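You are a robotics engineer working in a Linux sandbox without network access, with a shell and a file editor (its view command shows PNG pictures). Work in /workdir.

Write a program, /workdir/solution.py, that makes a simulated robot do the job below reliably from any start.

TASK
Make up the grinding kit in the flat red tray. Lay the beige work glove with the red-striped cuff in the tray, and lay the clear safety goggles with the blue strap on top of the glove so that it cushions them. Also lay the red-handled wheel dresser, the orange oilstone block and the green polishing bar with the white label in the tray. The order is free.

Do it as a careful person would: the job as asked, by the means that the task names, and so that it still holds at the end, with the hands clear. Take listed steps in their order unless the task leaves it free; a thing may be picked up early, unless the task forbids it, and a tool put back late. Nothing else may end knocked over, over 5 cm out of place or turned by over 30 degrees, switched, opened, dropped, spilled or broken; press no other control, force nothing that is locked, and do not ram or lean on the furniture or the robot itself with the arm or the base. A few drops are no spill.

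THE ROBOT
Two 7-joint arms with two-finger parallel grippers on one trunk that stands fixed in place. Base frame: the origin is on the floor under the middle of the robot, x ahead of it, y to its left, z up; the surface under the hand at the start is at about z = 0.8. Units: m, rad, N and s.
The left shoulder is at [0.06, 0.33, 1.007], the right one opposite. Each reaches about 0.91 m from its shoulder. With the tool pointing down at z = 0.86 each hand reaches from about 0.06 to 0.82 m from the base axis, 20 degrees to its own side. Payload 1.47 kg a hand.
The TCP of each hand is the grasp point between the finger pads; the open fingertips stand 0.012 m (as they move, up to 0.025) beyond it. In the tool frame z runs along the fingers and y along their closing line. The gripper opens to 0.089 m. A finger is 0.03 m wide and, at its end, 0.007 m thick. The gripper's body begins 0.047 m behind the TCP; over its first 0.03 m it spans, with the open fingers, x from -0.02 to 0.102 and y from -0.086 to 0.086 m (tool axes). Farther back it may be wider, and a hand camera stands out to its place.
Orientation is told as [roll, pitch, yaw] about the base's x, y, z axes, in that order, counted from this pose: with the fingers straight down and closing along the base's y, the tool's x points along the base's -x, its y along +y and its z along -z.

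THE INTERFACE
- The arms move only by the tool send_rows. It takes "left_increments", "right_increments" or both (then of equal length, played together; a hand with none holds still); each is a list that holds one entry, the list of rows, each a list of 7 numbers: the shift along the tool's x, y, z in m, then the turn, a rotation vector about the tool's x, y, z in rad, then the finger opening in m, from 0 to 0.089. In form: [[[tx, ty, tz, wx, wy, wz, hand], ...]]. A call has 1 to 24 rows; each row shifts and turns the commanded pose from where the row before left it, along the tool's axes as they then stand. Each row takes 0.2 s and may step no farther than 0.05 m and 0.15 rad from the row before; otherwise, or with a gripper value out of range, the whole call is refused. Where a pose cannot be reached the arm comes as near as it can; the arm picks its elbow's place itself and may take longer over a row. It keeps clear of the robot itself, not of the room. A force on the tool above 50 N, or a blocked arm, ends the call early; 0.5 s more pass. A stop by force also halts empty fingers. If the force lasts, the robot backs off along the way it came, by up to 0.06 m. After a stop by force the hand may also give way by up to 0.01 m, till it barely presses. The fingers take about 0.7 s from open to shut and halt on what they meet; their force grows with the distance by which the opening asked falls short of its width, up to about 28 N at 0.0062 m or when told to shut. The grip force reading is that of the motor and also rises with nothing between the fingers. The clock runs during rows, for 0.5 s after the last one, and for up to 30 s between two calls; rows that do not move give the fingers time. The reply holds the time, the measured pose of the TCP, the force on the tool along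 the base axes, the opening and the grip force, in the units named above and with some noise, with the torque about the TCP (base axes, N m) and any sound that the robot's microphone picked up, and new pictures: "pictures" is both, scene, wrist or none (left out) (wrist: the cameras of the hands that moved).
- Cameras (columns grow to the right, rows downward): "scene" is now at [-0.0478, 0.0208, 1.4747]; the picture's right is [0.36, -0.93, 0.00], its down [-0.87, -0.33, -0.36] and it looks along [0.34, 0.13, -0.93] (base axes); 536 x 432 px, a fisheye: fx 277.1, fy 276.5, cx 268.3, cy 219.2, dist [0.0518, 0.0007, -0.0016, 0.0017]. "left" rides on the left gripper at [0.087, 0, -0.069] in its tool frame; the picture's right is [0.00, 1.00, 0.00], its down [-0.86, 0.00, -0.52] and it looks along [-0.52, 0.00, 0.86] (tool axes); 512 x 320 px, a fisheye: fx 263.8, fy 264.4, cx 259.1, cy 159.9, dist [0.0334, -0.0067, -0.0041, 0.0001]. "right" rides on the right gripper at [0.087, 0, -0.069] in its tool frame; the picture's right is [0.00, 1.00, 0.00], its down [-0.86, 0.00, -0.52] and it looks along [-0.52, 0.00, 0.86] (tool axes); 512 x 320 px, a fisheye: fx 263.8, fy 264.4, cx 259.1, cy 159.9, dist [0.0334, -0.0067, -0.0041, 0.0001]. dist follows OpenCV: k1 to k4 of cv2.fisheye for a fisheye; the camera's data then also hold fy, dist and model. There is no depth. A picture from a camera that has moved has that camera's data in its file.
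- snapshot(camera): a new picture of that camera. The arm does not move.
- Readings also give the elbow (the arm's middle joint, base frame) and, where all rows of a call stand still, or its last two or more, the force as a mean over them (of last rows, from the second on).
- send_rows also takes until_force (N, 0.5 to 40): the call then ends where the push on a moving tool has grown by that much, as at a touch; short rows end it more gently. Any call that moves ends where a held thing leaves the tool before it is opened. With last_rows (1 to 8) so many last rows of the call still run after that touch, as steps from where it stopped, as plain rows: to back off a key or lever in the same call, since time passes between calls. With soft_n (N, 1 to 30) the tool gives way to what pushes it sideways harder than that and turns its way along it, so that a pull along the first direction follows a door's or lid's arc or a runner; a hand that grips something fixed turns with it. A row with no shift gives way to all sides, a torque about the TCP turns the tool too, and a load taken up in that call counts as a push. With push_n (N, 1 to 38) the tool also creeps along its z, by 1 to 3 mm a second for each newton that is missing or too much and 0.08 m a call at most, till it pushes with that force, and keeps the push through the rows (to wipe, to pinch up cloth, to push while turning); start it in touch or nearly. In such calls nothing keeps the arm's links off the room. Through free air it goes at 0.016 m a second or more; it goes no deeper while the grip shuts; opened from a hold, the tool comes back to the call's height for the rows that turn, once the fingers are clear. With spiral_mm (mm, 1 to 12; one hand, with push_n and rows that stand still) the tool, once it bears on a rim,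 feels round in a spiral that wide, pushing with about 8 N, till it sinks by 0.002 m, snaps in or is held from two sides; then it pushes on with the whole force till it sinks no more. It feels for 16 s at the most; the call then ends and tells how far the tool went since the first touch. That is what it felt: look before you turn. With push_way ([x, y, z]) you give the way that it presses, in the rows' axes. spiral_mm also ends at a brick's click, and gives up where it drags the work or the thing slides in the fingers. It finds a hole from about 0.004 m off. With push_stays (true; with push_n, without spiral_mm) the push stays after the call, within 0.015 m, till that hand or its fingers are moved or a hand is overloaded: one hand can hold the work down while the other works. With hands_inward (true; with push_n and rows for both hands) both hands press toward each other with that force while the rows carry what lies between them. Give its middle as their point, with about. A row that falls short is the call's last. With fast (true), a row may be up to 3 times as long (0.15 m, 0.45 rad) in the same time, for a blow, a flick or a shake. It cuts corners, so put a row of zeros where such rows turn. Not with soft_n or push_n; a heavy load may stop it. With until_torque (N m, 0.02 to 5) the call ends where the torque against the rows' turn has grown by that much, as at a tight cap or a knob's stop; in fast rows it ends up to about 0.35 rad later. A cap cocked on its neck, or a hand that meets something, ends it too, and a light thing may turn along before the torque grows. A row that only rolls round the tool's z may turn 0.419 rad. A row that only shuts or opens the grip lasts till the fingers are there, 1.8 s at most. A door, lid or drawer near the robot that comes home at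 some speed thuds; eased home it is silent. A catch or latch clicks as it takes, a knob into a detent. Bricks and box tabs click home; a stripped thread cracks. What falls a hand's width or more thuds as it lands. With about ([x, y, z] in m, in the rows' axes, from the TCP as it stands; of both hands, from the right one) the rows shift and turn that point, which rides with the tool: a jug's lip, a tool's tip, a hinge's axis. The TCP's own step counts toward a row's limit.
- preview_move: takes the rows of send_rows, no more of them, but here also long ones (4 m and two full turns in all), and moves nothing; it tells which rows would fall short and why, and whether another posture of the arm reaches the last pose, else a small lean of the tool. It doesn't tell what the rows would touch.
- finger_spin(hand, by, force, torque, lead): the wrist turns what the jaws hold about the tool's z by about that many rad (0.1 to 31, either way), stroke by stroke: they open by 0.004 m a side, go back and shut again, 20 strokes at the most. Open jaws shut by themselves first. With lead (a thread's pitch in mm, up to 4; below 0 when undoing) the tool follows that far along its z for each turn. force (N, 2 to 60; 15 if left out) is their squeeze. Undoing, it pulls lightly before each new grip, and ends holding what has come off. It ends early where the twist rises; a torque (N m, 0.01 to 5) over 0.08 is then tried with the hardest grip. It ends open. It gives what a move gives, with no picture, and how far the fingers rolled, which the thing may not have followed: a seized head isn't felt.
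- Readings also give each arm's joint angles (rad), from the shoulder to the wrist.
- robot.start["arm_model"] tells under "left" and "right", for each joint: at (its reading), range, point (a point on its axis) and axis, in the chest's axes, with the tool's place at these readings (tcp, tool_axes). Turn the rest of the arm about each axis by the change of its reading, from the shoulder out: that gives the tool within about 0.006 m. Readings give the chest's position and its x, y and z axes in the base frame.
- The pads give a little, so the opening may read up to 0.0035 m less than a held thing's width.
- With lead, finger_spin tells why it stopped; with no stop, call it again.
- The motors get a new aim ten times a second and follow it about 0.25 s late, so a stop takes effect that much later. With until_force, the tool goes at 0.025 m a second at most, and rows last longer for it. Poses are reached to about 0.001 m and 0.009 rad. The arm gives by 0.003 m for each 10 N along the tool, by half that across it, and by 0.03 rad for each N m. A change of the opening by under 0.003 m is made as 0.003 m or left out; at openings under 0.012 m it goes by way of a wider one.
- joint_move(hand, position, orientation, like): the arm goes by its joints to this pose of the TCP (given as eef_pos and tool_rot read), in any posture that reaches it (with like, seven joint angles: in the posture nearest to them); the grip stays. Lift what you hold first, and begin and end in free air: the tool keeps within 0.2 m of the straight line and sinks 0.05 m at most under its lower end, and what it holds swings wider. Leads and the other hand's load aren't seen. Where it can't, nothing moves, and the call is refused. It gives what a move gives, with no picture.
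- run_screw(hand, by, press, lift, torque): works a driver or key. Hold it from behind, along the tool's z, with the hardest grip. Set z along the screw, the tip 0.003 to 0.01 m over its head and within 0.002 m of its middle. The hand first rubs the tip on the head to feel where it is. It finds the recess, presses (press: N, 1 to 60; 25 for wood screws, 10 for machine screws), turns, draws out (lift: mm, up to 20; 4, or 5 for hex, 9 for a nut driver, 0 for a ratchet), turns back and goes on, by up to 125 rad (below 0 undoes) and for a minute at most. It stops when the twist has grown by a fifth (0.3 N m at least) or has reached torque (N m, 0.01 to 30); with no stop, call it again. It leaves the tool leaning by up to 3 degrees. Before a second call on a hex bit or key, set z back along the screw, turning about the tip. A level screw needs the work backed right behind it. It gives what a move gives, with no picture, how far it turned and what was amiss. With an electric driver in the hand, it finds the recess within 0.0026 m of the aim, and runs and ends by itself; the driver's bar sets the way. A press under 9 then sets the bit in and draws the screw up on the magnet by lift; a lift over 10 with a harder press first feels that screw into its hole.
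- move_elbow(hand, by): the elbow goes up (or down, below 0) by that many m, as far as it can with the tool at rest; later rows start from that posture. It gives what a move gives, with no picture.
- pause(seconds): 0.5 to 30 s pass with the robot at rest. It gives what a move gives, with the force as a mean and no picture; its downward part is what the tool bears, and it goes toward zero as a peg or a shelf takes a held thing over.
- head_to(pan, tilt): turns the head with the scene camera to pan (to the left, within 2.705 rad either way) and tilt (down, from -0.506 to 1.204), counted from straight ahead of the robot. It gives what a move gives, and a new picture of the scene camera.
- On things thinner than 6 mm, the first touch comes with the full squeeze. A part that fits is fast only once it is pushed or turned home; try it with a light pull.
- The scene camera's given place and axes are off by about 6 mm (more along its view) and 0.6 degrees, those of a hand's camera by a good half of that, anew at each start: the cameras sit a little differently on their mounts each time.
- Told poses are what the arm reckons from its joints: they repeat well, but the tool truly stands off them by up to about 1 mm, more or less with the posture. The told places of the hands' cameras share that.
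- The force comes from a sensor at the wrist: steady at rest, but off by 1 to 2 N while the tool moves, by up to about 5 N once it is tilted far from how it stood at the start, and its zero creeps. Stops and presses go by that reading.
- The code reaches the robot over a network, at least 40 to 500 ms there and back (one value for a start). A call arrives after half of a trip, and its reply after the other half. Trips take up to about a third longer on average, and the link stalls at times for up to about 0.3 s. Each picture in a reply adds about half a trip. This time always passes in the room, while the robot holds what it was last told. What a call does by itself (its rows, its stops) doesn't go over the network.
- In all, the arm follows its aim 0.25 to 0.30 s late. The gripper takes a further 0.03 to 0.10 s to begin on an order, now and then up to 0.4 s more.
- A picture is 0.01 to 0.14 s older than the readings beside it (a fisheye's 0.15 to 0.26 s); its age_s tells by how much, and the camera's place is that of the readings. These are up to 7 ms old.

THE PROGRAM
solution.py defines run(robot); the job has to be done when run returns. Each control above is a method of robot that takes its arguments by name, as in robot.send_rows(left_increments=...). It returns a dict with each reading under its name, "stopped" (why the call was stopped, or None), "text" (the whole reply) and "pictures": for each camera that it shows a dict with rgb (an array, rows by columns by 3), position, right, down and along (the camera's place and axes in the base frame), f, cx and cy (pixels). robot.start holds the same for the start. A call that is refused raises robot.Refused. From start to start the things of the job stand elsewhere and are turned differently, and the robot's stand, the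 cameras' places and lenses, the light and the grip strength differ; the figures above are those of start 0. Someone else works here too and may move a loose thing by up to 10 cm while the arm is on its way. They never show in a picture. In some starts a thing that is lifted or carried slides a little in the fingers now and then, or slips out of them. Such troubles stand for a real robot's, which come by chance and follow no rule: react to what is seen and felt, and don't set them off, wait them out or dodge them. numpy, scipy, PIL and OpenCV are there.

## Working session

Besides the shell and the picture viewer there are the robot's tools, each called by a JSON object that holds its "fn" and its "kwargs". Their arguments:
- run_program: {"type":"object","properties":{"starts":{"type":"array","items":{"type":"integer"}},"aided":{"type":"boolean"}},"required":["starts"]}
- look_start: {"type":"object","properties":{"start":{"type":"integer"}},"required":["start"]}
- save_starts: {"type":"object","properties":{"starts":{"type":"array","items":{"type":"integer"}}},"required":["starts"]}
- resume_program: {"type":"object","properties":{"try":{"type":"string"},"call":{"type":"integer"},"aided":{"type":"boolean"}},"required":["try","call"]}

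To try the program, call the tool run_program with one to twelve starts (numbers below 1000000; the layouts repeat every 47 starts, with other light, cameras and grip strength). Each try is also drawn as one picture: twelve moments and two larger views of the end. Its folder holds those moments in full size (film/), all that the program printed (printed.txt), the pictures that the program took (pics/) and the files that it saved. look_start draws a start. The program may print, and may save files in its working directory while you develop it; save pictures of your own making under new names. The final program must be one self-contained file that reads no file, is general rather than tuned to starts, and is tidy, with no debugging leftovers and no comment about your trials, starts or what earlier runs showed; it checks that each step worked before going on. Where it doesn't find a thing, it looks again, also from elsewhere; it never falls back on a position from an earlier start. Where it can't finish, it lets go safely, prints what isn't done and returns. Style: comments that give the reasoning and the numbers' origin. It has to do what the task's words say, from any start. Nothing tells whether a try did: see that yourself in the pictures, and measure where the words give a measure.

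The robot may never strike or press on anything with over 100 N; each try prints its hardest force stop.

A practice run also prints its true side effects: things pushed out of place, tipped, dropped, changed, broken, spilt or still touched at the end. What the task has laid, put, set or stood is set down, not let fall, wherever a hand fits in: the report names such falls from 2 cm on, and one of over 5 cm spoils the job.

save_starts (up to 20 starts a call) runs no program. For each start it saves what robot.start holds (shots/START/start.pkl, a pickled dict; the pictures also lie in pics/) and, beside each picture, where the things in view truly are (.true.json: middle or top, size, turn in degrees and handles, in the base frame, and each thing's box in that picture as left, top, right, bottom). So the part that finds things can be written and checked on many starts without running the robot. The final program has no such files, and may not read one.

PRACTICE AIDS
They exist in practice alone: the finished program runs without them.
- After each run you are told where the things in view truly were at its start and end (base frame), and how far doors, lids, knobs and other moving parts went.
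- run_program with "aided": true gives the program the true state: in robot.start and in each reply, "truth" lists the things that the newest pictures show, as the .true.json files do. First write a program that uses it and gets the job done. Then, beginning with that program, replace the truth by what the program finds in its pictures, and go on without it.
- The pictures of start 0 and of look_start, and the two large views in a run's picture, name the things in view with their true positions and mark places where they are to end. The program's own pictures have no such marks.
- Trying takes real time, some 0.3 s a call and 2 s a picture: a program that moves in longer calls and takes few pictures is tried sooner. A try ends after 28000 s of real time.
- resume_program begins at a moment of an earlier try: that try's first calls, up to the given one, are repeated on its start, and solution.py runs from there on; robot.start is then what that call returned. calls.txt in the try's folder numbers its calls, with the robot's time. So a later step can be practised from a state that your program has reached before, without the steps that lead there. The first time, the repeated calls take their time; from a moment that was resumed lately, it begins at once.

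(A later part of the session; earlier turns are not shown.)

```bash
cd /workdir/dev; wc -l src/*.py; cat build.sh; cat src/a_base.py
```

```text
  350 src/a_base.py
  275 src/b_see.py
  376 src/c_plan.py
  510 src/d_job.py
   80 src/shim.py
   13 src/shim_truth.py
 1604 total
cd /workdir/dev/src
case $1 in
 truth) cat a_base.py c_plan.py d_job.py shim.py shim_truth.py $2 > ../../solution.py;;
 log) cat a_base.py b_see.py c_plan.py d_job.py shim.py $2 > ../../solution.py;;
 final) cat a_base.py b_see.py c_plan.py d_job.py > ../../solution.py;;
esac
python3 -m py_compile ../../solution.py && wc -l ../../solution.py
"""Make up the grinding kit in the red tray.

The head camera finds the things roughly and the hand cameras measure them from
close by, by fitting a small coloured model of each to the pictures.  A planner
shares the tray out and picks grips that the arms reach without touching
anything else.  Each thing is carried low, set down by touch and looked at
again; what is not where it belongs is done anew.

Units are m, rad and N.  Sizes were measured in hand-camera pictures and by touch.
"""
import contextlib
import itertools
from collections import namedtuple

import cv2
import numpy as np
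from scipy.spatial import ConvexHull
from scipy.spatial.transform import Rotation

# ------------------------------------------------------------------ the things

BENCH = 0.800                       # height of the bench top
TRAY_FLOOR = BENCH + 0.002
TRAY_ROOM = np.array([0.204, 0.144])    # half the tray's inner length and width

# Length (a thing's own u axis), width (v) and height.  The glove's fingers and
# the dresser's head point along +u; the goggles' lens faces -v.
SIZE = {
    'tray': (0.420, 0.300, 0.025),
    'glove': (0.270, 0.156, 0.026),
    'goggles': (0.164, 0.159, 0.076),
    'bar': (0.120, 0.035, 0.030),
    'stone': (0.120, 0.040, 0.020),
    'dresser': (0.150, 0.036, 0.023),
    'can': (0.062, 0.062, 0.240),   # not part of the job, only to be kept clear of
}
# The glove's outline, from the cuff round the thumb and the fingers.
GLOVE_SHAPE = np.array([(-0.125, 0.082), (-0.042, 0.064), (0.055, 0.083), (0.062, 0.060),
                        (0.115, 0.058), (0.133, 0.015), (0.128, -0.030), (0.100, -0.064),
                        (-0.045, -0.064), (-0.125, -0.084), (-0.135, -0.030)])
TOOLS = ('bar', 'stone', 'dresser')
# The glove needs the most room to be laid down, and the tall goggles would be
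# in the hands' way, so they come last.
ORDER = ('glove',) + TOOLS + ('goggles',)

# Where a thing is: its middle, the heading of its u axis, the height of its foot.
Place = namedtuple('Place', 'x y yaw z')


class Setback(Exception):
    """A step did not work out; the thing has to be looked for and tried again."""


# -------------------------------------------------------------------- geometry

EX, EY, UP = np.eye(3)


def rot(axis, angle):
    """Rotation matrices about a unit axis; angle may be an array."""
    k = np.cross(np.eye(3), axis)
    angle = np.asarray(angle, float)[..., None, None]
    return np.eye(3) + np.sin(angle) * k + (1 - np.cos(angle)) * (k @ k)


def unit(v):
    return v / (np.linalg.norm(v, axis=-1, keepdims=True) + 1e-12)


def wrap(angle):
    return (angle + np.pi) % (2 * np.pi) - np.pi


def heading(v):
    return np.arctan2(v[..., 1], v[..., 0])


def to_base(place, points):
    """Points given in a thing's own axes, in the base frame."""
    return np.asarray(points) @ rot(UP, place.yaw).T + [place.x, place.y, place.z]


def to_own(place, points):
    return (np.asarray(points) - [place.x, place.y, place.z]) @ rot(UP, place.yaw)


def pose_at(place, pose):
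    """A tool pose (position, axes) given in a thing's own axes, in the base frame."""
    return to_base(place, pose[0]), rot(UP, place.yaw) @ pose[1]


def place_on(under, spot):
    """The place that a spot (a Place in the axes of the thing under it) stands for."""
    x, y, z = to_base(under, [spot.x, spot.y, spot.z])
    return Place(x, y, wrap(under.yaw + spot.yaw), z)


def raised(pose, by):
    return pose[0] + by * UP, pose[1]


def apart(a, b):
    """About how far the parts of a hand-sized thing move from place a to place b."""
    return np.hypot(a.x - b.x, a.y - b.y) + 0.06 * abs(wrap(a.yaw - b.yaw))


def outline(name, step=0.015):
    """Points round a thing's foot, in its own axes."""
    corners = np.array([(-1, 1), (1, 1), (1, -1), (-1, -1)]) * SIZE[name][:2] / 2
    corners = GLOVE_SHAPE if name == 'glove' else corners
    sides = [np.linspace(a, b, int(np.linalg.norm(b - a) / step) + 1, endpoint=False)
             for a, b in zip(corners, np.roll(corners, -1, 0))]
    return np.vstack(sides) @ np.eye(2, 3)


def blocks(places, leave_out=()):
    """The things as upright blocks: rows of x, y, yaw, half length, half width, top."""
    rows = []
    for name, place in places.items():
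        if name in leave_out:
            continue
        length, width, height = SIZE[name]
        if name == 'tray':          # four walls, 6 mm thick
            parts = [(s * 0.207, 0, 0.003, width / 2, height) for s in (-1, 1)]
            parts += [(0, s * 0.147, length / 2, 0.003, height) for s in (-1, 1)]
        elif name == 'goggles':     # the tall frame, and the lower strap behind it
            parts = [(0, -0.038, length / 2, 0.042, height), (0, 0.04, 0.078, 0.04, 0.05)]
        elif name == 'can':         # widened: it is seen less exactly, and topples easily
            parts = [(0, 0, length / 2 + 0.005, width / 2 + 0.005, height + 0.01)]
        else:
            parts = [(0, 0, length / 2, width / 2, height)]
        for u, v, half_u, half_v, top in parts:
            x, y, z = to_base(place, [u, v, top])
            rows.append((x, y, place.yaw, half_u, half_v, z))
    return rows


def clearance(points, obstacles):
    """Least distance from each set of points (..., n, 3) to the blocks; below 0 inside."""
    least = np.full(points.shape[:-2], 1.0)
    for x, y, yaw, half_u, half_v, top in obstacles:
        dx, dy, c, s = points[..., 0] - x, points[..., 1] - y, np.cos(yaw), np.sin(yaw)
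        beyond = np.stack([abs(dx * c + dy * s) - half_u, abs(dy * c - dx * s) - half_v,
                           points[..., 2] - top])
        distance = np.sqrt((np.maximum(beyond, 0) ** 2).sum(0)) + np.minimum(beyond.max(0), 0)
        least = np.minimum(least, distance.min(-1))
    return least


def perch(name, place, below):
    """The top of the highest thing that a thing lies across by 6 mm or more, else its foot."""
    inner = outline(name, 0.004) * (1 - 0.012 / np.array(SIZE[name]))
    points = to_base(place._replace(z=BENCH), inner)
    return max([place.z] + [block[-1] for block in blocks(below, [name, 'goggles', 'can'])
                            if clearance(points, [block]) < 0])


def spanned(places):
    """The sides of the area that the things span.  There, at least, the bench is under a thing."""
    points = [to_base(place, outline(name) * (name != 'glove'))     # the glove may overhang
              for name, place in places.items()]
    return ConvexHull(np.vstack(points)[:, :2], qhull_options='QJ').equations


def outside(area, points):
    """How far points lie outside an area; below 0 inside."""
    return (points[..., :2] @ area[:, :2].T + area[:, 2]).max(-1)


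# ---------------------------------------------------------------- arm and hand

HANDS = ('left', 'right')
SHOULDER = {'left': np.array([0.06, 0.33, 1.007]), 'right': np.array([0.06, -0.33, 1.007])}
# From robot.start['arm_model']: the two long links, the kink between the forearm's
# line and its joint axis, and the TCP's place along and off the last joint's axis.
UPPER_ARM, FOREARM, FOREARM_KINK, HAND_LENGTH, WRIST_OFFSET = 0.298, 0.351, 0.222, 0.247, 0.076
WIDEST = 0.089
CAMERA = np.array([0.087, 0.0, -0.069])     # the hand camera, in tool axes
SIGHT = 0.47    # this far off the tool's axis it sees a thing in the middle, clear of the fingers
ZERO_TURN = np.diag([-1.0, 1.0, -1.0])      # the tool's axes at roll = pitch = yaw = 0
NEVER = 1e6                                 # the cost of what cannot be done


def other(hand):
    return HANDS[hand == 'left']


def nearer_hand(place):
    return HANDS[int(place.y < 0)]


def tool_axes(towards, pitch=0.0, roll=0.0):
    """Fingers down and the camera side heading `towards`; pitch lifts that side."""
    return rot(UP, towards) @ rot(EX, roll) @ rot(EY, -np.asarray(pitch)) @ np.diag([1.0, -1, -1])


def overhang(opening):
    """How far the fingertips stand beyond the TCP: they swing on links 55 mm long."""
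    return np.sqrt(0.055 ** 2 - (opening / 2 - 0.009) ** 2) - 0.0293


def finger_points(opening):
    """Points on the two fingers, in tool axes; the first twelve are the tips."""
    profile = [(0, 0), (0.007, 0), (0.011, 0.008), (0.012, 0.022), (0.012, 0.035),
               (0.024, 0.048), (0.040, 0.060)]      # outwards from the pad, back from the tip
    return np.array([(x, side * (opening / 2 + out), overhang(opening) - back)
                     for out, back in profile for side in (-1, 1) for x in (-0.015, 0, 0.015)])


def hand_points(opening):
    """Points on the whole hand.  The body is as told, and narrows with the opening."""
    half = max(0.05, opening / 2 + 0.042)
    ys = np.linspace(-half, half, 5)
    body = [(x, y, -0.047) for x in np.linspace(-0.02, 0.102, 5) for y in ys]
    body += [(x, y, z) for z in (-0.08, -0.13) for x in (-0.04, 0.035, 0.11) for y in ys]
    body += [(0.05 * np.cos(a), 0.05 * np.sin(a), z)
             for z in (-0.18, -0.23) for a in np.arange(8) * np.pi / 4]
    return np.vstack([finger_points(opening), body])


def carried(points, pose):
    """Points in tool axes, in the base frame for each of many poses."""
    return points @ np.swapaxes(pose[1], -1, -2) + pose[0][..., None, :]


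def posture(hand, pose):
    """The elbow-up arm for tool poses: its wrist, its reach, the wrist's bend and twist.

    The wrist joint sits off the tool's axis, on the forearm's side, so wrist and
    forearm are found in turns.  The twist is 0 with the camera facing outwards.
    """
    position, axes = pose
    along = axes[..., 2]
    forearm = unit((position - SHOULDER[hand]) * [1, 1, 0])
    bend = np.ones(position.shape[:-1])
    for _ in range(4):
        # The arm passes a straight wrist without flipping it, by moving its elbow.
        side = forearm + 1.5 * np.maximum(0.5 - bend, 0)[..., None] * UP
        outwards = unit(side - (side * along).sum(-1, keepdims=True) * along)
        wrist = position - HAND_LENGTH * along - WRIST_OFFSET * outwards
        line = wrist - SHOULDER[hand]
        reach = np.linalg.norm(line, axis=-1)
        cosine = (FOREARM ** 2 + reach ** 2 - UPPER_ARM ** 2) / (2 * FOREARM * reach)
        slope = np.arcsin(line[..., 2] / reach) - np.arccos(np.clip(cosine, -1, 1)) - FOREARM_KINK
        forearm = (np.cos(slope)[..., None] * unit(line * [1, 1, 0])
                   + np.sin(slope)[..., None] * UP)
        bend = np.arctan2((forearm * outwards).sum(-1), (forearm * along).sum(-1))
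    twist = np.arctan2((outwards * axes[..., 1]).sum(-1), (outwards * axes[..., 0]).sum(-1))
    return wrist, reach, bend, twist


def penalty(value, easy, limit):
    """0 on the easy side, growing to 2 at the limit, and beyond that NEVER and more."""
    share = np.maximum((value - easy) / (limit - easy), 0)
    return np.where(share > 1, NEVER * share, 2 * share ** 2)


def strain(hand, pose):
    """What tool poses cost the arm.

    It is stretched out at 0.649 m; a straight wrist is a singularity; the last
    joint ends at 3.05 rad.  Near each of these the elbow would swing about.
    Within 0.245 m of the other shoulder, seen from above, the hand meets that arm.
    """
    _, reach, bend, twist = posture(hand, pose)
    across = -np.sign(SHOULDER[hand][1]) * pose[0][..., 1]      # towards the other arm
    room = np.linalg.norm((pose[0] - SHOULDER[other(hand)])[..., :2], axis=-1)
    return (penalty(reach, 0.60, 0.642) + penalty(reach, 0.26, 0.17)
            + 4 * penalty(bend, 0.6, -0.25) + penalty(abs(twist), 2.1, 2.75)
            + 2 * penalty(across, 0.1, 0.42) + 2 * penalty(room, 0.32, 0.245))


def crowding(gap):
    """What a gap costs: the things' places are known to about 3 mm."""
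    return 2 * penalty(gap, 0.022, 0.003)


def effort(hand, pose, opening, obstacles):
    """Strain, plus the cost of coming near the obstacles with hand or wrist."""
    pose = np.broadcast_arrays(pose[0], pose[1][..., 0])[0], pose[1]
    points = carried(hand_points(opening), pose)
    wrist = posture(hand, pose)[0][..., None, :]
    gap = np.minimum(clearance(points, obstacles), clearance(wrist, obstacles) - 0.07)
    too_low = points[..., 18:, 2].min(-1) < BENCH + 0.006      # all but the fingers' ends
    return strain(hand, pose) + crowding(gap) + NEVER * too_low


def between(a, b, shares, turn=None):
    """Poses at shares (0 to 1) of the way from a to b, turning by `turn` about the upright."""
    if turn is None:
        turn = wrap(heading(b[1][:, 0]) - heading(a[1][:, 0]))
    rest = Rotation.from_matrix(a[1].T @ rot(UP, -turn) @ b[1]).as_rotvec()
    axes = rot(UP, turn * shares) @ a[1] @ rot(unit(rest), np.linalg.norm(rest) * shares)
    return a[0] + shares[:, None] * (b[0] - a[0]), axes


def route(hand, start, goal, opening, obstacles, load=None, area=None):
    """The cheapest of a family of ways from start to goal: a list of poses, and its cost.

    The ways rise by more or less, bow towards the shoulder (a far hand cannot turn
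    freely) or away from it, and do their turning early or late.
    load: points on what the hand holds, measured from the TCP at the start.  As it
    may slip, its middle is kept over the area where the bench is known to be.
    """
    swing = wrap(heading(goal[0] - SHOULDER[hand]) - heading(start[0] - SHOULDER[hand]))
    # Of the two ways round, take the one that does not pass the last joint's end.
    turn = swing + posture(hand, goal)[3] - posture(hand, start)[3]
    turn += wrap(heading(goal[1][:, 0]) - heading(start[1][:, 0]) - turn)
    shares = np.linspace(0, 1, 25)
    timings = (shares, np.clip(1.6 * shares - 0.6, 0, 1), np.clip(1.6 * shares, 0, 1))
    inwards = unit((SHOULDER[hand] - (start[0] + goal[0]) / 2) * [1, 1, 0])
    best, best_cost = None, np.inf
    for rise, bow, timing in itertools.product((0, 0.02, 0.045, 0.09, 0.16),
                                               (0, 0.05, -0.07, 0.1, 0.17), timings):
        cost = (20 if load is None else 100) * rise + 10 * abs(bow) + 0.2 * (timing is not shares)
        if cost >= best_cost:
            continue
        positions = between(start, goal, shares)[0] + np.outer(bow * np.sin(np.pi * shares), inwards)
        positions[:, 2] = np.maximum(positions[:, 2], min(start[0][2], goal[0][2]) + rise)
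        way = positions, between(start, goal, timing, turn)[1]
        costs = effort(hand, way, opening, obstacles)
        if load is not None:
            points = carried(load, (positions, rot(UP, turn * timing)))
            costs += (penalty(clearance(points, obstacles), 0.012, 0.003)
                      + 100 * np.maximum(outside(area, points.mean(1)), 0))
        cost += costs.max() + costs.mean()
        if cost < best_cost:
            best, best_cost = way, cost
    # One pose for every 30 mm, or for every 0.12 rad, describes the way well enough.
    count = max(np.linalg.norm(np.diff(best[0], axis=0), axis=1).sum() / 0.03, abs(turn) / 0.12, 1)
    keep = np.unique(np.linspace(0, 24, int(np.ceil(count)) + 1).round().astype(int))
    return list(zip(best[0][keep], best[1][keep])) + [goal], best_cost


def lookout(hand, target, axes, distance, obstacles):
    """A pose near the given axes from which the hand camera sees the target.

    Leaning the hand outwards brings far targets in reach.
    """
    sight = CAMERA + distance * np.array([-np.sin(SIGHT), 0, np.cos(SIGHT)])
    sideways = np.cross(unit((target - SHOULDER[hand]) * [1, 1, 0]), UP)
    leans, turns = np.array(list(itertools.product(np.arange(-0.4, 0.95, 0.1),
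                                                   np.arange(-3, 3.1, 0.5)))).T
    options = rot(sideways, leans) @ rot(UP, turns) @ axes
    poses = target - options @ sight, options
    steepness = np.arccos(-(options @ unit(sight - CAMERA))[:, 2])
    costs = (effort(hand, poses, WIDEST, obstacles) + 2 * abs(leans) + abs(turns)
             + penalty(steepness, 0.5, 1.1) + penalty(poses[0][:, 2], BENCH + 0.1, BENCH + 0.06))
    best = costs.argmin()
    return poses[0][best], poses[1][best]
```

```bash
cd /workdir/dev; cat src/d_job.py | head -480
```

```text
# --------------------------------------------------------------------- the job

# Parked out to the sides, the arms hide nothing of the bench from the head camera.
PARKING = {'left': np.array([0.17, 0.62, 1.12]), 'right': np.array([0.17, -0.62, 1.12])}
ELBOW_UP = [-1.2, -0.5, 0.0, 2.2, 0.0, 1.4, 0.0]    # joint angles near that pose, for both arms
TOUCH = 3.0         # N; a moving tool's force reading is off by up to 2 N
VIEW_DISTANCE = {'tray': 0.42, 'glove': 0.34, 'goggles': 0.28}      # 0.24 for the tools
CLOSE = 0.008       # from those distances a sighting's doubt is less than this
ATTEMPTS = 8        # for each thing


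class Job:
    def __init__(self, robot):
        self.robot = robot
        self.readings = dict(robot.start)
        self.opening = dict.fromkeys(HANDS, WIDEST)     # as last asked for
        self.parked = set()
        self.mounts = {}        # each hand camera's error, see mount_error
        self.places = {}        # where each thing was last seen
        self.doubts = {}        # how far off each place that was seen may be
        self.area = None        # where the bench is known to be, see spanned
        self.attempts = dict.fromkeys(ORDER, 0)
        self.current = None     # the thing that is being worked on
        self.flipped = False    # whether the glove lies on its other face
        self.laid = set()       # what has been set down gently and not dropped since
        self.fumbled = set()    # what the fingers failed to get hold of where it lies

    # ---- moving

    def call(self, control, **arguments):
        reply = getattr(self.robot, control)(**arguments)
        self.readings.update(reply)
        return reply

    def pose(self, hand):
        turn = Rotation.from_euler('xyz', self.readings[hand + '_tool_rot']).as_matrix()
        return np.array(self.readings[hand + '_eef_pos']), turn @ ZERO_TURN

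    def width(self, hand):
        return self.readings[hand + '_width']

    def play(self, hand, poses, **options):
        """One call through (position, axes, opening) steps; gives why it stopped, or None."""
        rows = [[*(a[1].T @ (b[0] - a[0])), *Rotation.from_matrix(a[1].T @ b[1]).as_rotvec(),
                 min(b[2], WIDEST)] for a, b in zip(poses, poses[1:])]
        self.opening[hand] = rows[-1][6]
        self.parked.discard(hand)
        rows = np.array(rows).tolist()
        return self.call('send_rows', **{hand + '_increments': [rows]}, **options)['stopped']

    def follow(self, hand, poses, step=0.045, opening=None, **options):
        """Move through the poses, by at most `step` a row; gives why it stopped, or None."""
        opening = self.opening[hand] if opening is None else opening
        steps = []
        for a, b in zip([self.pose(hand), *poses], poses):
            angle = Rotation.from_matrix(a[1].T @ b[1]).magnitude()
            count = int(max(np.linalg.norm(b[0] - a[0]) / step, angle / 0.135)) + 1
            steps += zip(*between(a, b, np.arange(1, count + 1) / count), [opening] * count)
        for first in range(0, len(steps), 24):
            # Later calls go on from the commanded pose, which the step before names.
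            before = steps[first - 1] if first else self.pose(hand)
            stopped = self.play(hand, [before, *steps[first:first + 24]], **options)
            if stopped:
                return stopped
        return None

    def reach(self, hand, poses, **options):
        """Follow an empty hand's way to its end.

        Coming off a thing that the fingers only touched stops a call as if it had been lost.
        """
        for _ in range(3):
            stopped = self.follow(hand, poses, **options)
            if not stopped or 'left the tool' not in stopped:
                break
            here = self.pose(hand)[0]
            poses = poses[int(np.argmin([np.linalg.norm(p[0] - here) for p in poses])):]
        if stopped or np.linalg.norm(self.pose(hand)[0] - poses[-1][0]) > 0.012:
            raise Setback(f'the {hand} hand did not get where it was sent ({stopped})')

    def press_along(self, hand, goal, force, rows):
        """Move level to a pose's place and heading, pressing downwards all the way."""
        start = self.pose(hand)
        shares = np.r_[np.zeros(5), np.linspace(0, 1, rows + 1)]    # the push builds up first
        way = between(start, (goal[0] * [1, 1, 0] + start[0] * UP, goal[1]), shares)
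        self.play(hand, [(*pose, self.opening[hand]) for pose in zip(*way)],
                  push_n=force, push_way=(-UP @ start[1]).tolist())

    def set_fingers(self, hand, opening):
        here = self.pose(hand)
        self.play(hand, [here, (*here, opening)])

    def travel(self, hand, goal, opening=WIDEST):
        """Bring an empty hand to a pose, past all the things."""
        widest = max(opening, self.opening[hand])
        way, _ = route(hand, self.pose(hand), goal, widest, blocks(self.places))
        self.reach(hand, way, opening=opening)

    def lower(self, hand, goal, beyond=0.0):
        """Go to a pose and on downwards till a touch; gives how far above the pose it ended."""
        for _ in range(3):
            stopped = self.follow(hand, [raised(goal, -beyond)], step=0.005, until_force=TOUCH)
            if not stopped or 'left the tool' not in stopped:
                break
        return self.pose(hand)[0][2] - goal[0][2]

    def rise(self, hand, by):
        """Draw an empty hand up out of the things, and back a little where it is stretched."""
        position, axes = self.pose(hand)
        back = unit((SHOULDER[hand] - position) * [1, 1, 0])
        excess = max(0.0, posture(hand, (position + by * UP, axes))[1] - 0.64)
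        self.reach(hand, [(position + by * UP + excess * back, axes)], step=0.02)

    def park(self, hand):
        """Take an arm aside, and give it a posture with room in every joint."""
        if hand in self.parked:
            return
        goal = PARKING[hand], tool_axes(heading(PARKING[hand] - SHOULDER[hand]))
        turn = Rotation.from_matrix(goal[1] @ ZERO_TURN).as_euler('xyz')
        for near in (self.pose(hand)[0][2] < 1.0, True):    # from low down a joint move may sink into things
            if near:
                self.travel(hand, goal)
            with contextlib.suppress(self.robot.Refused):
                self.call('joint_move', hand=hand, position=goal[0].tolist(),
                          orientation=turn.tolist(), like=ELBOW_UP)
                break
        self.parked.add(hand)

    # ---- looking

    def photograph(self, hand):
        self.call('pause', seconds=0.5)     # a picture is up to 0.26 s old: let the arm settle
        camera = self.call('snapshot', camera=hand)['pictures'][hand]
        points = finger_points(self.width(hand))
        fingers = [carried(points[side * points[:, 1] > 0], self.pose(hand)) for side in (-1, 1)]
        return Picture(camera, self.mounts.get(hand), fingers)

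    def sight(self, picture, name, least=0.5):
        """A thing's sighting.  While it is being handled, the glove may take any of its shapes."""
        shapes = {'glove': ['flipped glove' if self.flipped else 'glove']}.get(name, [])
        if name == self.current == 'glove':
            shapes = ['glove', 'flipped glove', 'humped glove']
        return picture.find(name, self.places, least, shapes)

    def believe(self, name, sighting):
        """Keep a sighting's place, with the height of whatever lifts the thing off the ground."""
        place = sighting.place
        if name in ORDER:       # the places are kept in the order in which things came to lie
            below = dict(itertools.takewhile(lambda item: item[0] != name, self.places.items()))
            place = place._replace(z=perch(name, place, below))
        if name == self.current == 'glove' and sighting.doubt < CLOSE:
            # A flat glove matches its model by over 0.75, a tilted one by under 0.7.
            if sighting.shape == 'humped glove' or sighting.match < 0.72:
                place = place._replace(z=max(place.z, TRAY_FLOOR + 0.03))
            else:
                self.flipped = sighting.shape == 'flipped glove'
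        self.places[name], self.doubts[place] = place, sighting.doubt

    def note(self, picture, sought=None):
        """Bring the places up to date; gives the names of what the picture shows.

        A look from afar does not overrule a closer one, unless the thing has plainly moved.
        sought: what the picture was aimed at.  It is accepted even if it lies askew.
        """
        seen = set()
        for name in SIZE:
            old = self.places.get(name)
            sighting = self.sight(picture, name, 0.3 if name == sought else 0.5)
            if sighting:
                seen.add(name)
                if (sighting.doubt < max(CLOSE, 1.3 * self.doubts.get(old, 1))
                        or apart(old, sighting.place) > 3 * sighting.doubt):
                    self.believe(name, sighting)
        return seen

    def survey(self):
        for hand in HANDS:
            self.park(hand)
        self.call('head_to', pan=0.2, tilt=0.85)    # this takes in the whole bench
        self.call('pause', seconds=0.5)
        self.note(Picture(self.call('snapshot', camera='scene')['pictures']['scene']))

    def view(self, hand, place, distance, towards=None, plumb=False):
        """A hand camera's picture of a place.

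        towards: a heading for the hand's camera side.  plumb: look straight down instead.
        """
        self.park(other(hand))
        target = to_base(place, 0.012 * UP)
        if plumb:
            axes = tool_axes(heading(target - SHOULDER[hand]), SIGHT)
        else:
            axes = tool_axes(heading(self.pose(hand)[1][:, 0]) if towards is None else towards)
        self.travel(hand, lookout(hand, target, axes, distance, blocks(self.places)))
        return self.photograph(hand)

    def locate(self, name):
        """A thing's place.  If unknown, it is looked for from the head, then from each hand."""
        if name not in self.places:
            self.survey()
        for x, y in ((0.6, 0.0), (0.7, 0.45), (0.4, 0.4), (0.7, -0.35), (0.4, -0.3)):
            if name not in self.places:
                self.note(self.view(HANDS[y < 0], Place(x, y, 0, BENCH), 0.45))
        if name not in self.places:
            raise Setback(f'cannot find the {name}')
        return self.places[name]

    def inspect(self, hand, name, towards=None):
        """Measure a thing from close by; gives the names of all that the picture showed.

        After a mishap it may lie at any height, which only misleads a slanting look.
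        """
        distance, plumb = VIEW_DISTANCE.get(name, 0.24), self.attempts.get(name, 0) > 1
        for _ in range(3):
            place = self.locate(name)
            seen = self.note(self.view(hand, place, distance, towards, plumb), name)
            if name not in seen:
                del self.places[name]
            elif np.hypot(self.places[name].x - place.x, self.places[name].y - place.y) < 0.05:
                return seen
        raise Setback(f'cannot make out the {name} from close by')

    def calibrate(self, hand):
        """Find a hand camera's error, which is 5 mm at the bench, from three looks at the tray."""
        for _ in range(2):
            tray = self.locate('tray')
            outwards = heading(to_base(tray, 0 * UP) - SHOULDER[hand])
            pictures = [self.view(hand, tray, VIEW_DISTANCE['tray'], outwards + turn)
                        for turn in (1.5, 0, -1.5)]
            trays = [picture.find('tray', self.places) for picture in pictures]
            if all(trays) and all(apart(t.place, trays[1].place) < 0.03 for t in trays):    # it lay still
                self.mounts[hand] = mount_error(pictures, trays[1].place)
            for picture in pictures:
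                self.note(picture)
            if hand in self.mounts:
                return

    # ---- one thing

    def lies_well(self, name):
        """Whether a thing, as last seen, lies where the task wants it."""
        under = 'glove' if name == 'goggles' else 'tray'
        if not (name in self.places and under in self.places):
            return False
        place = self.places[name]
        if name == 'goggles':       # the frame and the strap's back both stand on the glove
            feet = to_own(self.places['glove'], to_base(place, [(0, -0.045, 0), (0, 0.04, 0)]))
            return self.lies_well('glove') and (abs(feet[:, :2]) < [0.115, 0.062]).all()
        points = to_own(self.places['tray'], to_base(place, outline(name)))
        return place.z < TRAY_FLOOR + 0.005 and (abs(points[:, :2]) < TRAY_ROOM + 0.004).all()

    def waiting(self, but=None):
        """What is still to be laid.  A thing that fell into the tray is laid anew."""
        return [name for name in ORDER if name != but and self.attempts[name] < ATTEMPTS
                and not (name in self.laid and self.lies_well(name))]

    def plan(self, name, hands=HANDS):
        self.locate(name)
        self.locate('glove' if name == 'goggles' else 'tray')
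        if name == 'glove':
            return plan_glove(hands, self.places, self.flipped)
        if name == 'goggles':
            return plan_goggles(hands, self.places)
        return plan_tool(name, hands, self.places, self.waiting(name))

    def approach(self, name):
        """Measure a thing, plan, and bring the open hand over it; None if there is no plan.

        Someone may move the thing meanwhile, so a last look has to show it still there.
        That look is too close to measure by; if it is in doubt, the thing is measured anew.
        """
        place, can = self.locate(name), self.places.get('can')
        if can and np.hypot(can.x - place.x, can.y - place.y) < 0.28:
            # The hand will come near the can, whose foot may be hidden from the head.
            self.note(self.view(nearer_hand(can), can, 0.46), 'can')
        plan, before = self.plan(name), None
        for _ in range(4):
            if plan:
                self.inspect(plan.hand, name, heading(pose_at(self.places[name], plan.pick)[1][:, 0]))
            else:
                self.inspect(nearer_hand(self.places[name]), name)
            plan, place = self.plan(name), self.places[name]
            if plan is None:
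                return None
            self.park(other(plan.hand))
            self.travel(plan.hand, raised(pose_at(place, plan.pick), hover_height(name)), plan.opening)
            sighting = self.sight(self.photograph(plan.hand), name)
            if any(witness and apart(witness, place) < 0.012
                   for witness in (sighting and sighting.place, before)):
                return plan
            before = place
        raise Setback(f'cannot find the {name} twice at the same place')

    def holds(self, hand, name):
        """Whether the fingers stand about as far apart as the thing is thick."""
        return -0.012 < self.width(hand) - HOLD[name].width < 0.022

    def descend(self, name, plan, beyond=0.0):
        """Sink the open fingers to their first pose at a thing; gives how far above it they ended."""
        hand, pose = plan.hand, pose_at(self.places[name], plan.pick)
        above = pose[0] * [1, 1, 0] + self.pose(hand)[0] * UP, pose[1]
        if np.linalg.norm(above[0] - self.pose(hand)[0]) > 0.004:
            self.reach(hand, [above])
        short = self.lower(hand, pose, beyond)
        if short > 0.007:
            self.fumbled.add(name)
            raise Setback(f'the fingers met something above the {name}')
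        return short

    def grip(self, name, hand):
        self.laid.discard(name)
        self.set_fingers(hand, 0.0)
        if not self.holds(hand, name):
            self.fumbled.add(name)
            raise Setback(f'the fingers did not close on the {name}')

    def haul(self, name, hand, poses, **options):
        """Move a held thing; gives why the move stopped, or None."""
        stopped = self.follow(hand, poses, **options)
        if not self.holds(hand, name):
            self.places[name] = Place(*self.pose(hand)[0][:2], 0, BENCH)    # to be looked for here
            raise Setback(f'the {name} slipped out of the fingers')
        return stopped

    def carry(self, name, hand, goal, load, gripped):
        """Carry a held thing to a pose.  load: its points, measured from the TCP.

        A thing that has slid down in the fingers would drag the light tray along.  A slide
        of 10 mm shows as about 1 mm in the opening, so that is compared with the one it
        was `gripped` at before each stretch, and after a slide the way goes on higher.
        """
        obstacles, first = blocks(self.places, [name]), self.pose(hand)
        for higher in (0.0, 0.03):
            start = raised(self.pose(hand), higher)
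            points = load @ rot(UP, heading(start[1][:, 0]) - heading(first[1][:, 0])).T
            way, _ = route(hand, start, raised(goal, higher), gripped, obstacles, points, self.area)
            for stretch in np.array_split(np.arange(len(way)), len(way) // 7 + 1):
                slid = not higher and abs(self.width(hand) - gripped) > 0.0011
                if slid or self.haul(name, hand, [way[i] for i in stretch], step=0.032):
                    break
            else:
                return
        raise Setback(f'the way with the {name} is barred')

    def move_thing(self, name, plan):
        """Take a tool or the goggles to the planned spot and set it down by touch."""
        hand, place = plan.hand, self.places[name]
        # A thing that lies across another is somewhere between that one's top and the ground:
        # the fingers sink as far as they can, and leave room for their tips' swing.
        spare = place.z - foot_height(name, place, self.places)
        higher = self.descend(name, plan, beyond=spare) + spare
        if higher > 0.003:
            swing = overhang(HOLD[name].width) - overhang(plan.opening) + 0.002
            self.reach(hand, [raised(self.pose(hand), swing)])
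        self.grip(name, hand)
        load = to_base(place, outline(name)) - self.pose(hand)[0]
        gripped, lift = self.width(hand), CARRY + 0.01 * (name == 'goggles')    # they pass over tools
        del self.places[name]
        self.haul(name, hand, [raised(self.pose(hand), lift)], step=0.012)
        target = place_on(self.places['glove' if name == 'goggles' else 'tray'], plan.spot)
        goal = pose_at(target, plan.hold)
        self.carry(name, hand, raised(goal, BENCH + lift + higher - target.z), load, gripped)
        self.lower(hand, goal, beyond=0.004)
        held = self.holds(hand, name)
        self.set_fingers(hand, min(WIDEST, max(self.width(hand), HOLD[name].width) + 2 * EASE))
        self.places[name] = target
        self.rise(hand, hover_height(name))
        if not held:
            raise Setback(f'the {name} slipped out just over the tray')

    def pinch_glove(self, plan):
        """Come down astride the glove's edge, push up to it, and pinch the glove into a ridge."""
        hand, glove = plan.hand, self.places['glove']
        clear = self.descend('glove', plan, beyond=0.008) + 0.003
        self.laid.discard('glove')
        self.reach(hand, [raised(pose_at(glove, pose), clear) for pose in (plan.pick, plan.steps[0])],
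                   step=0.004)
        # 8 N keeps the glove under the inner fingertip; four still rows let that push build up.
        steps = plan.steps
        for _ in range(3):
            if len(steps) > 2:
                self.play(hand, [steps[0]] * 4 + steps, push_n=8)
                steps = [step for step in steps if step[2] < self.width(hand) + 0.002]
        self.grip('glove', hand)

    def move_glove(self, plan):
        """Lift the glove by a pinch and drape it over the planned spot."""
        hand, glove = plan.hand, self.places['glove']
        self.pinch_glove(plan)
        # It hangs narrower than it lay, and may swing its cuff by 10 degrees.
        hanging = outline('glove') * [1, -0.9 if self.flipped else 0.9, 0] - GLOVE_HANG * UP
        load = to_base(glove, hanging) - self.pose(hand)[0]
        del self.places['glove']
        self.haul('glove', hand, [raised(self.pose(hand), GLOVE_HANG + CARRY)], step=0.015)
        target = place_on(self.places['tray'], plan.spot)
        above, landed, down = (pose_at(target, pose) for pose in plan.hold)
        self.carry('glove', hand, above, load, self.width(hand))
        self.haul('glove', hand, [landed], step=0.01, until_force=TOUCH)
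        # A push of 10 N sinks the hand about as fast as the glove unfolds, and spreads it flat.
        self.press_along(hand, down, 10, 19)
        self.lower(hand, down)
        held = self.holds(hand, 'glove')
        self.set_fingers(hand, 0.07)
        self.places['glove'] = target
        self.rise(hand, 0.08)
        if not held:
            raise Setback('the glove slipped out just over the tray')

    def slide(self, name, plan):
        """Press two fingertips on a thing and slide it to the planned place."""
        hand, place = plan.hand, self.places[name]
        start, end = pose_at(place, plan.pick), pose_at(plan.spot, plan.pick)
        self.park(other(hand))
        self.travel(hand, raised(start, SIZE[name][2] - PRESS[name].top + 0.045), plan.opening)
        self.lower(hand, start, beyond=place.z - BENCH + 0.005)
        # 6 N is several times a thing's weight, which is enough for the pads to take it along.
        self.press_along(hand, end, 6, int(np.clip(apart(place, plan.spot) / 0.006, 4, 19)))
        self.places[name] = plan.spot
        self.rise(hand, SIZE[name][2] - PRESS[name].top + 0.04)

    def free(self, name):
        """Slide a thing to where it can be gripped."""
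        self.fumbled.discard(name)
        self.inspect(nearer_hand(self.locate(name)), name)
        self.locate('tray')
        plan = plan_freeing(name, self.places, self.area, self.flipped)
        if plan is None:
            raise Setback(f'there is no way to grip or to slide the {name}')
        self.laid.discard(name)
        self.slide(name, plan)

    def arrange_glove(self):
        """Slide the glove aside till it lies wholly inside and leaves room for the rest."""
        for _ in range(3):
            plan = plan_arranging(self.places, self.waiting('glove'))
            if plan is None:
                return
            self.slide('glove', plan)
            self.review(plan.hand)

    def review(self, hand):
        """Look into the tray; what was laid there and does not show gets a look of its own."""
        unseen = self.laid - self.inspect(hand, 'tray')
        for name in unseen - ({'glove'} if 'goggles' in self.laid else set()):  # they hide it
            self.inspect(hand, name)

    def put(self, name):
        """One attempt at one thing, ending with a look at how it lies."""
        self.current = name
        self.attempts[name] += 1
        plan = None if name in self.fumbled else self.approach(name)
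        if plan is None:
            return self.free(name)
        if name == 'glove':
            self.move_glove(plan)
        else:
            self.move_thing(name, plan)
        self.laid.add(name)
        self.review(plan.hand)
        if name == 'glove':
            self.arrange_glove()

    def let_go(self):
        """After a setback: set down whatever a hand still holds, and get the hands clear."""
        for hand in set(HANDS) - self.parked:
            position, axes = self.pose(hand)
            if self.opening[hand] == 0 and self.width(hand) > 0.008:
                self.lower(hand, (position * [1, 1, 0] + (BENCH + 0.027) * UP, axes))
            if self.opening[hand] == 0:
                self.set_fingers(hand, min(WIDEST, self.width(hand) + 2 * EASE))
            for _ in range(3):
                if self.pose(hand)[0][2] < BENCH + 0.1:
                    position, axes = self.pose(hand)
                    self.follow(hand, [(position * [1, 1, 0] + (BENCH + 0.11) * UP, axes)], step=0.02)

    def attempt(self, step, *arguments):
        try:
            step(*arguments)
```

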